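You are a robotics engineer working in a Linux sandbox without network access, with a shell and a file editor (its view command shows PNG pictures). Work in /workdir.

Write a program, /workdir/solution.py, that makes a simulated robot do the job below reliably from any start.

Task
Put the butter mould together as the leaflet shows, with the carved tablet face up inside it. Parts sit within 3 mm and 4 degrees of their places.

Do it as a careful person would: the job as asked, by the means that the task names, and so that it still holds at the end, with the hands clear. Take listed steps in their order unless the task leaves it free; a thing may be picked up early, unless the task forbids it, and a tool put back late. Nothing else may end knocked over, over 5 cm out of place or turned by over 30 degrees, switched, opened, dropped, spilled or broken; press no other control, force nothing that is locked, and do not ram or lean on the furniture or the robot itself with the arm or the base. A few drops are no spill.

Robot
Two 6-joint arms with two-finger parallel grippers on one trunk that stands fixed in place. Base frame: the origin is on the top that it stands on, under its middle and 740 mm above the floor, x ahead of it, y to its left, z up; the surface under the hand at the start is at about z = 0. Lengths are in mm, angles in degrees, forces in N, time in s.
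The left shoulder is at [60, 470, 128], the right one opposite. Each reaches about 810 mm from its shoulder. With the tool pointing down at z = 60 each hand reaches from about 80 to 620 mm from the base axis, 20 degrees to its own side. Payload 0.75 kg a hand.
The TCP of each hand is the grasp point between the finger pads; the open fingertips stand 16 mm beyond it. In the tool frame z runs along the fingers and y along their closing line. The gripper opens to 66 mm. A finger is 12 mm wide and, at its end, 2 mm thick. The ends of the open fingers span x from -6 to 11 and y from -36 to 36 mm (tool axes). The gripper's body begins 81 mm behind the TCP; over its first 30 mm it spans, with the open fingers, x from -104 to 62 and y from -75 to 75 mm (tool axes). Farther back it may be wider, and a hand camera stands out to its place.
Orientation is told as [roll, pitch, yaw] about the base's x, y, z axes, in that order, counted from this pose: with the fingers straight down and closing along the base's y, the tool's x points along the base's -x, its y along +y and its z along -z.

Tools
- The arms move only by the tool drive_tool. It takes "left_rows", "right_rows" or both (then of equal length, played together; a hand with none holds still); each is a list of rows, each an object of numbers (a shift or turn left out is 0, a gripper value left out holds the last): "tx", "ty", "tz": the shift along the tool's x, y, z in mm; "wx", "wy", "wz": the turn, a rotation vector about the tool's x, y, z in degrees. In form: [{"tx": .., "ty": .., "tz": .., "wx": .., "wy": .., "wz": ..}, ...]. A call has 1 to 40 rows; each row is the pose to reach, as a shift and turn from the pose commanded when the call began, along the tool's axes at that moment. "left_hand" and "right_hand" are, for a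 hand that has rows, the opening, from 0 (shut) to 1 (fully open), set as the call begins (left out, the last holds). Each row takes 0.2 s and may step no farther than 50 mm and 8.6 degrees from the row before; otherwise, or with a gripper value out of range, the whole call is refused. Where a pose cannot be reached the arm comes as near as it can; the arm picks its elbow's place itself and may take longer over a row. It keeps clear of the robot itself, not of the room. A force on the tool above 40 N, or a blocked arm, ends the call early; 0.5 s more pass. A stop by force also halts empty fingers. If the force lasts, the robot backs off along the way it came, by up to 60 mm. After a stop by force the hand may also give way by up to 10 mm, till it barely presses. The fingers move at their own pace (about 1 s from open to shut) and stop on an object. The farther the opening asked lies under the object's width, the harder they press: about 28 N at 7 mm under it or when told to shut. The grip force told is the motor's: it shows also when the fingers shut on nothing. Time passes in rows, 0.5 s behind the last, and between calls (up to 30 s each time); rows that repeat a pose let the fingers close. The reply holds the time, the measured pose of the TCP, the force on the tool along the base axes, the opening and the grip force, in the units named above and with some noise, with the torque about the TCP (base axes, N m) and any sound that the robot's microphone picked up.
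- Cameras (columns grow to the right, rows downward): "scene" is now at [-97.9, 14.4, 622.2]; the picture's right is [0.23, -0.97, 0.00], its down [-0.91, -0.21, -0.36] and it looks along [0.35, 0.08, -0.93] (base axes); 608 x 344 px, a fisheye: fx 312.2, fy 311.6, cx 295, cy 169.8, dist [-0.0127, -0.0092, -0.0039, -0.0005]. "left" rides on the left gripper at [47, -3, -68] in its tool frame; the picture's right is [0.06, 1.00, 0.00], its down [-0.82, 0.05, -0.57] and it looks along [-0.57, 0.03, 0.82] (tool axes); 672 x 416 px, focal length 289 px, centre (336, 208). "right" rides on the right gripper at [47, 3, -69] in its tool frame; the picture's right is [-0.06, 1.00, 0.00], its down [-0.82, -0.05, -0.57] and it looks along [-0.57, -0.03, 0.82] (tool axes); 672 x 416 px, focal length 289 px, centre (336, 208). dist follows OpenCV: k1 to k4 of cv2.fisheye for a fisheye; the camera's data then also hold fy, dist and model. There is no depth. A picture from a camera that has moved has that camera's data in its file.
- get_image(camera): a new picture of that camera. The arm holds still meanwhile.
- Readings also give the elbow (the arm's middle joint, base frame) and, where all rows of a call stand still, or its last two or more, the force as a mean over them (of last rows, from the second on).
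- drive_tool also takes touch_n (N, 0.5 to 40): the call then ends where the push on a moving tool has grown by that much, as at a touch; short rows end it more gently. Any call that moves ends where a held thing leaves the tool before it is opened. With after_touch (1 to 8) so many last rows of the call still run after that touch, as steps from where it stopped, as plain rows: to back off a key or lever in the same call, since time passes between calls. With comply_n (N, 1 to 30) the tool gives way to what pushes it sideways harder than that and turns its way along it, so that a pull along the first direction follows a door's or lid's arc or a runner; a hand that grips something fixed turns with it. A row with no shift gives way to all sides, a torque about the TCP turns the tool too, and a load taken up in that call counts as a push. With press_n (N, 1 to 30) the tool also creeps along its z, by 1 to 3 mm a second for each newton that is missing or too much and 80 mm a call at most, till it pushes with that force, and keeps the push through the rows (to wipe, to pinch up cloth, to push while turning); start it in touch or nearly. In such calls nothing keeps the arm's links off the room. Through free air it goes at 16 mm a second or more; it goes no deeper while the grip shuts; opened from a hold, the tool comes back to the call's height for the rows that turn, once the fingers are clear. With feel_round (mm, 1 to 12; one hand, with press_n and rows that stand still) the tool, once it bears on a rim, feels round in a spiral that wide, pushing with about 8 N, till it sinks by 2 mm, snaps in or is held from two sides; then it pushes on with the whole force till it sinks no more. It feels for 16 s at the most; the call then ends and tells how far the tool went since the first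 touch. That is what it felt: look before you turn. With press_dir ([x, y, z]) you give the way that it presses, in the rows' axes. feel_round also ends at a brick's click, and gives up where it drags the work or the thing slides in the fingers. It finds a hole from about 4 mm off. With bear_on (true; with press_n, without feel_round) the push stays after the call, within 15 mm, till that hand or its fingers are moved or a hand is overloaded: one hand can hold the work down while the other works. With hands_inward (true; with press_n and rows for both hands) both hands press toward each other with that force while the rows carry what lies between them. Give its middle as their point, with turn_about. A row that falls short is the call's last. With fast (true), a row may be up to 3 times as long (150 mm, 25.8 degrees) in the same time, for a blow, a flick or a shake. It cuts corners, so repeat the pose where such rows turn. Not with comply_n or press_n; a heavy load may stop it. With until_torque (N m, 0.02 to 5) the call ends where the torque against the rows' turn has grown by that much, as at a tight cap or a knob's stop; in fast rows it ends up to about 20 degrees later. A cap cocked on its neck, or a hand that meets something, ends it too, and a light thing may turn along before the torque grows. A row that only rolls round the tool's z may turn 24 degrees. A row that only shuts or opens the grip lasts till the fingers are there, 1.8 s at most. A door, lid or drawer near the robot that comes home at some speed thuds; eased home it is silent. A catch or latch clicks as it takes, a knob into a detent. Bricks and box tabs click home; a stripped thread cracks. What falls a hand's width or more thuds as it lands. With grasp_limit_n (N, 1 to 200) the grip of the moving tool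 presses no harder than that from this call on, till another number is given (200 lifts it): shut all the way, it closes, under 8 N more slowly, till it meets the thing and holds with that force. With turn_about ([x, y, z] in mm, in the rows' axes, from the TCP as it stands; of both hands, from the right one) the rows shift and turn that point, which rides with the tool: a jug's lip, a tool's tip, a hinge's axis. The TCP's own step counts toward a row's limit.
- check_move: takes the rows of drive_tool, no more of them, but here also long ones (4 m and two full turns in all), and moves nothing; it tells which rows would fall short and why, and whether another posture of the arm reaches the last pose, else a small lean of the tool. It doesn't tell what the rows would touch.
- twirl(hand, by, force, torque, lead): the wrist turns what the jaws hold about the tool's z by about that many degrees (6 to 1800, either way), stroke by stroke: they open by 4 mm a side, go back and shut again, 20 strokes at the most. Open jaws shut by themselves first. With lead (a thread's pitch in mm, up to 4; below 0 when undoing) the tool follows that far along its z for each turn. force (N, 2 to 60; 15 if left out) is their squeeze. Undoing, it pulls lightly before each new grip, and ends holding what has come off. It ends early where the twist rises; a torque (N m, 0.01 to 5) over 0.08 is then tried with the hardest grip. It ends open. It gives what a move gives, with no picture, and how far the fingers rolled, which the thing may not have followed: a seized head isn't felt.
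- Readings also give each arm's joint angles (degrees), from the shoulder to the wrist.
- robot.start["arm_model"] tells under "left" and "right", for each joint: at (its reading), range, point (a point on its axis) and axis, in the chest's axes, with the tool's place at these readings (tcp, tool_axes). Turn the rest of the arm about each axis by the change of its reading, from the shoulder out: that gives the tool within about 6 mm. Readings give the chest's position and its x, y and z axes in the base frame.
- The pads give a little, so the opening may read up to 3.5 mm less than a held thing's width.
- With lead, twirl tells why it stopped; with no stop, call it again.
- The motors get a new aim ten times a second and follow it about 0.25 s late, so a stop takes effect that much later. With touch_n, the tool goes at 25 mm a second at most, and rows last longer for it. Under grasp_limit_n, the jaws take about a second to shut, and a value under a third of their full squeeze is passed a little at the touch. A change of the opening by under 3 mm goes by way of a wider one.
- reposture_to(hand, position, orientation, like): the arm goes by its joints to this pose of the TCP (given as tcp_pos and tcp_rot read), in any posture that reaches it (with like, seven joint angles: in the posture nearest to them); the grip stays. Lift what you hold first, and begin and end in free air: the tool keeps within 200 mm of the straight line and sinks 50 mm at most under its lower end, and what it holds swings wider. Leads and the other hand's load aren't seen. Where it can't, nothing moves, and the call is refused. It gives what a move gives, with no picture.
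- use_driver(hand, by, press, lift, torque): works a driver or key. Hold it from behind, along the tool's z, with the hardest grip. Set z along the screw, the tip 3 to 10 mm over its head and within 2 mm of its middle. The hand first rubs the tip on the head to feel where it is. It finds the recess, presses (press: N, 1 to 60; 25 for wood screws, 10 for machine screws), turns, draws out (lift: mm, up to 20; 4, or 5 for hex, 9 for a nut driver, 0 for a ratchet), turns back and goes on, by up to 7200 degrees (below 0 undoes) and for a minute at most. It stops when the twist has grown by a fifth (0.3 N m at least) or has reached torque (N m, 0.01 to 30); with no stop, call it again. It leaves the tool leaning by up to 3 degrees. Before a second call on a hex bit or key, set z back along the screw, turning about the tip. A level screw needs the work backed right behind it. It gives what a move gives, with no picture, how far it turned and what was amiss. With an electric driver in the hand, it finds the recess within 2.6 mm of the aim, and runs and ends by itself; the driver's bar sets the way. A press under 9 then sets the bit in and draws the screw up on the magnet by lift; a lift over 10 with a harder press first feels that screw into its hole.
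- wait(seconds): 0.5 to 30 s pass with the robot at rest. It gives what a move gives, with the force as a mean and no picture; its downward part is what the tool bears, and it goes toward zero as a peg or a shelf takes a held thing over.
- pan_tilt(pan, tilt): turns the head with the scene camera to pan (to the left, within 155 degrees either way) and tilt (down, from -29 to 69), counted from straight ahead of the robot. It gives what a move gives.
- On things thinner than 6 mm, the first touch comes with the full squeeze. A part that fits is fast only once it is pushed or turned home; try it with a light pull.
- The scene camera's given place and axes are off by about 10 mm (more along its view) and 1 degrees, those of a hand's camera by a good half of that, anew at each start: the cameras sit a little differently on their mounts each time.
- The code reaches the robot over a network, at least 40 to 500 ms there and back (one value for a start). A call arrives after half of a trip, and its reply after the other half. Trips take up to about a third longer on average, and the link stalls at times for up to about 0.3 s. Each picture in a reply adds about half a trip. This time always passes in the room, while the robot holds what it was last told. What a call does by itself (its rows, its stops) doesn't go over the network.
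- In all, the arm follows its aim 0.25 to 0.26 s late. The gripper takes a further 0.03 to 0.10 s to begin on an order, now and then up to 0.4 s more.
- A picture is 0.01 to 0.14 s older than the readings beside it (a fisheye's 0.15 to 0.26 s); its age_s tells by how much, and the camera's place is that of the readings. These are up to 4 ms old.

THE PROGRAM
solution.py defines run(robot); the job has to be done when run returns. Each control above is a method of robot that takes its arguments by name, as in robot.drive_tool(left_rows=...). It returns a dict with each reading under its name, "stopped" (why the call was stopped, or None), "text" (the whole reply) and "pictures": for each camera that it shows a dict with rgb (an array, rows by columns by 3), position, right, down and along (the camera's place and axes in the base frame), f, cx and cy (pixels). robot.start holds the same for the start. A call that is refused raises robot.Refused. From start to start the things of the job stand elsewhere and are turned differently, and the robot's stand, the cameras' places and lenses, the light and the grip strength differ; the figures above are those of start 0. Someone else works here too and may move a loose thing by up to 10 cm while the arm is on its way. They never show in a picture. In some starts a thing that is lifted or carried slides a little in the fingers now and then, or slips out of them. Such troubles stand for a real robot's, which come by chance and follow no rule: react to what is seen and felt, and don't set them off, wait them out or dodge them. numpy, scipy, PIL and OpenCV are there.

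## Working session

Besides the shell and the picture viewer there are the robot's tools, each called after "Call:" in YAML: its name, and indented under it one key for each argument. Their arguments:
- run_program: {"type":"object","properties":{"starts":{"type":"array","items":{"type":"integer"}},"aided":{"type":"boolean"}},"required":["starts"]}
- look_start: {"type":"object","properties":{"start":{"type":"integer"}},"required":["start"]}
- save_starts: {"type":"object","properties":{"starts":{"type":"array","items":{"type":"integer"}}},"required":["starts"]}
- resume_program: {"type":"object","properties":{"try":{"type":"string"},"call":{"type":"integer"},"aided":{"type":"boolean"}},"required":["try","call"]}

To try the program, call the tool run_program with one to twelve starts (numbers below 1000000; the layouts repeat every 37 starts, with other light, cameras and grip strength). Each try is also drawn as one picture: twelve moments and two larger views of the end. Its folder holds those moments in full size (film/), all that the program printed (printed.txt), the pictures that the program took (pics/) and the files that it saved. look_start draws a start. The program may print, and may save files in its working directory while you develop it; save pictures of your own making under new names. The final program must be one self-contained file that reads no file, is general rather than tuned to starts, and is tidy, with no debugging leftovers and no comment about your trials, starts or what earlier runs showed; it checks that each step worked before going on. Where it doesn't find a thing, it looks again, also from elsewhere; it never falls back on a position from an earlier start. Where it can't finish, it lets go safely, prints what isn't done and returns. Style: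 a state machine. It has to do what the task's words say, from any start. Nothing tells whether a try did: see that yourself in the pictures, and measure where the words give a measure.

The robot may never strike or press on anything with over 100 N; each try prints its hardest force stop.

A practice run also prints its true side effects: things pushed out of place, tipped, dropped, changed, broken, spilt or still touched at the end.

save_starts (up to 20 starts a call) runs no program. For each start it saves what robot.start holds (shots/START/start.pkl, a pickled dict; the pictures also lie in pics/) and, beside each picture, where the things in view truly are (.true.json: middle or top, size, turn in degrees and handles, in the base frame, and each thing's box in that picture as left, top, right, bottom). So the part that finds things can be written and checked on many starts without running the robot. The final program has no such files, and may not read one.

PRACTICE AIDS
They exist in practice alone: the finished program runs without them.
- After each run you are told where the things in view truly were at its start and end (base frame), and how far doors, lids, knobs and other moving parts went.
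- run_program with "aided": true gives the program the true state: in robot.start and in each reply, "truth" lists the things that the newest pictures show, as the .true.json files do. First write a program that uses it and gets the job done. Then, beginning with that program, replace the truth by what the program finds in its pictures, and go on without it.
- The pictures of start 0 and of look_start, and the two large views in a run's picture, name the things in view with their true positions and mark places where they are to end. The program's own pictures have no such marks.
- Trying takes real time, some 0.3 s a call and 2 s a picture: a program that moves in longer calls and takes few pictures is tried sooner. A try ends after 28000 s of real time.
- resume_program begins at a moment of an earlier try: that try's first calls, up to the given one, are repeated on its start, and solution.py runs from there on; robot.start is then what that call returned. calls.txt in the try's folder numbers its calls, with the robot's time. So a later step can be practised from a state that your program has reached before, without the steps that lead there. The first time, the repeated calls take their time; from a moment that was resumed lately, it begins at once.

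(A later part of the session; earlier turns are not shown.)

View /workdir/runs/052_start267/film.png

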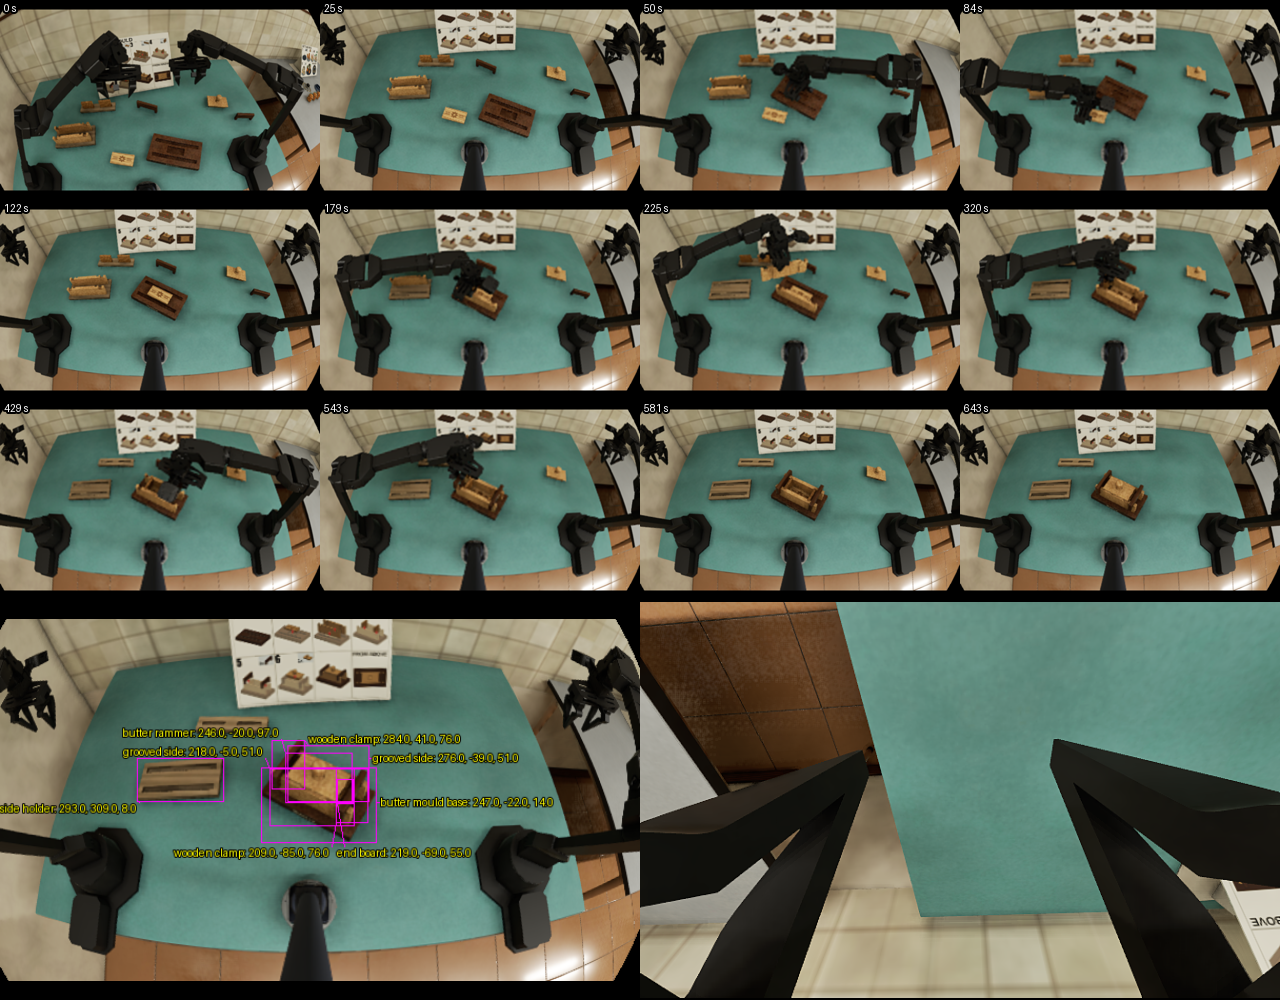

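```bash
cd /workdir; python3 - <<'E'
import cv2,numpy as np
L=[('051_start257','199_left'),('051_start257','221_right'),('051_start257','260_left'),('051_start257','282_right'),('051_start266','325_left'),('051_start266','347_left')]
ims=[]
for s,n in L:
    im=cv2.imread(f'runs/{s}/pics/{n}.png');im=(255*(im/255.)**.7).astype(np.uint8)[10:290,130:550];im=cv2.resize(im,(600,400),interpolation=cv2.INTER_CUBIC)
    cv2.putText(im,f'{s[-3:]} {n}',(4,20),0,.7,(0,255,255),2);ims.append(im)
cv2.imwrite('pics/c.png',np.vstack([np.hstack(ims[i:i+2]) for i in (0,2,4)]))
E
cmp solution.py dev/solution_049.py && echo "solution.py is the validated clean file"; tail -4 solution.py
```

```text
solution.py is the validated clean file


def run(robot):
    Job(robot).run()
```

View /workdir/pics/c.png

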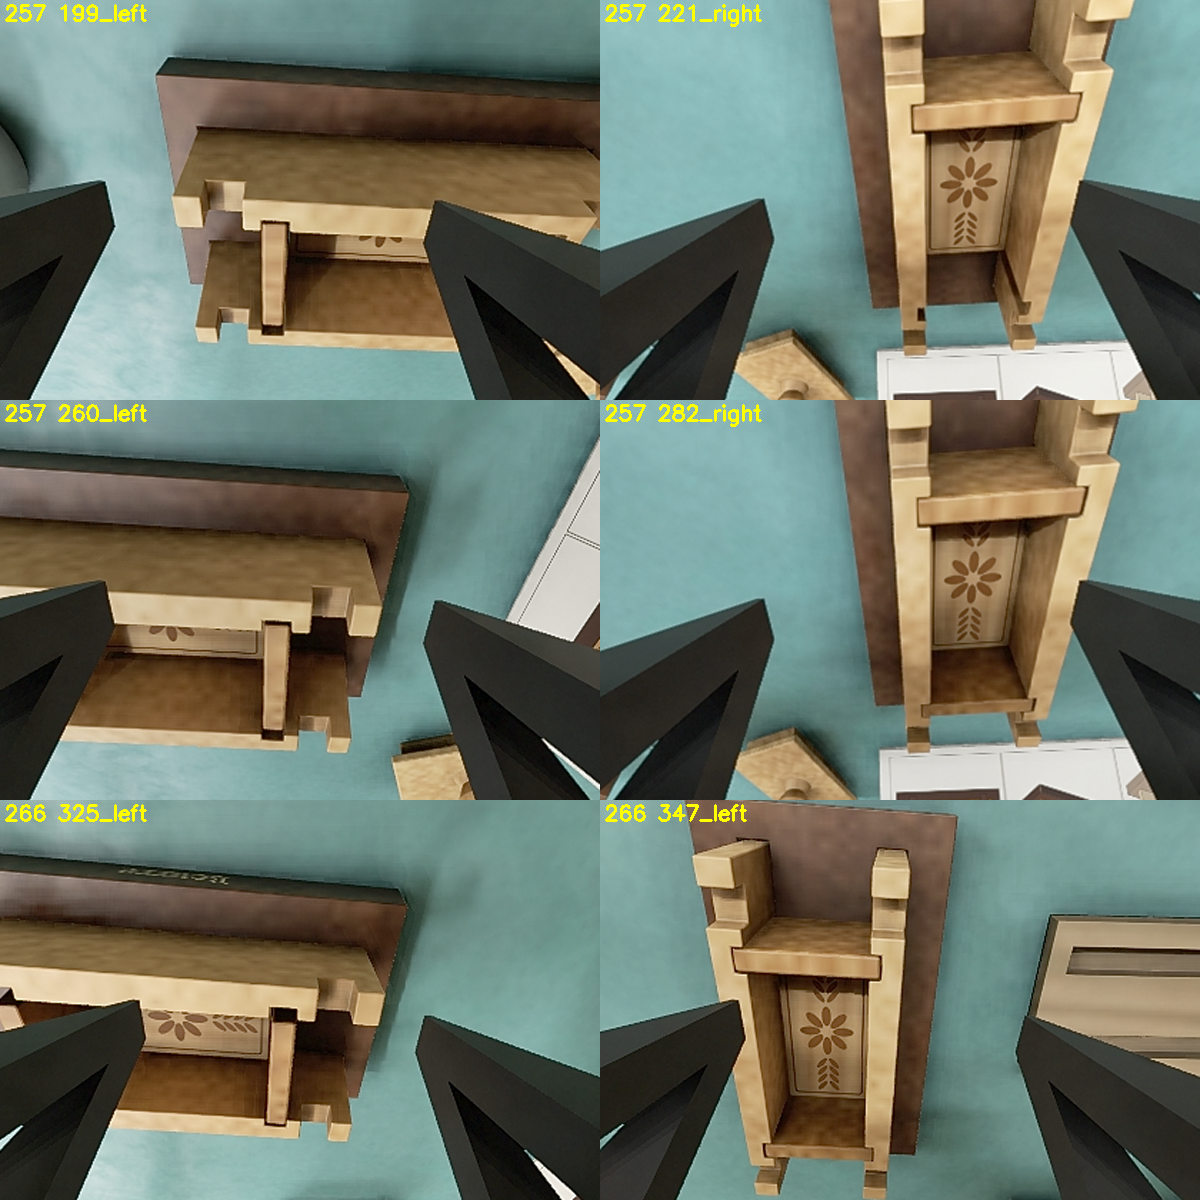

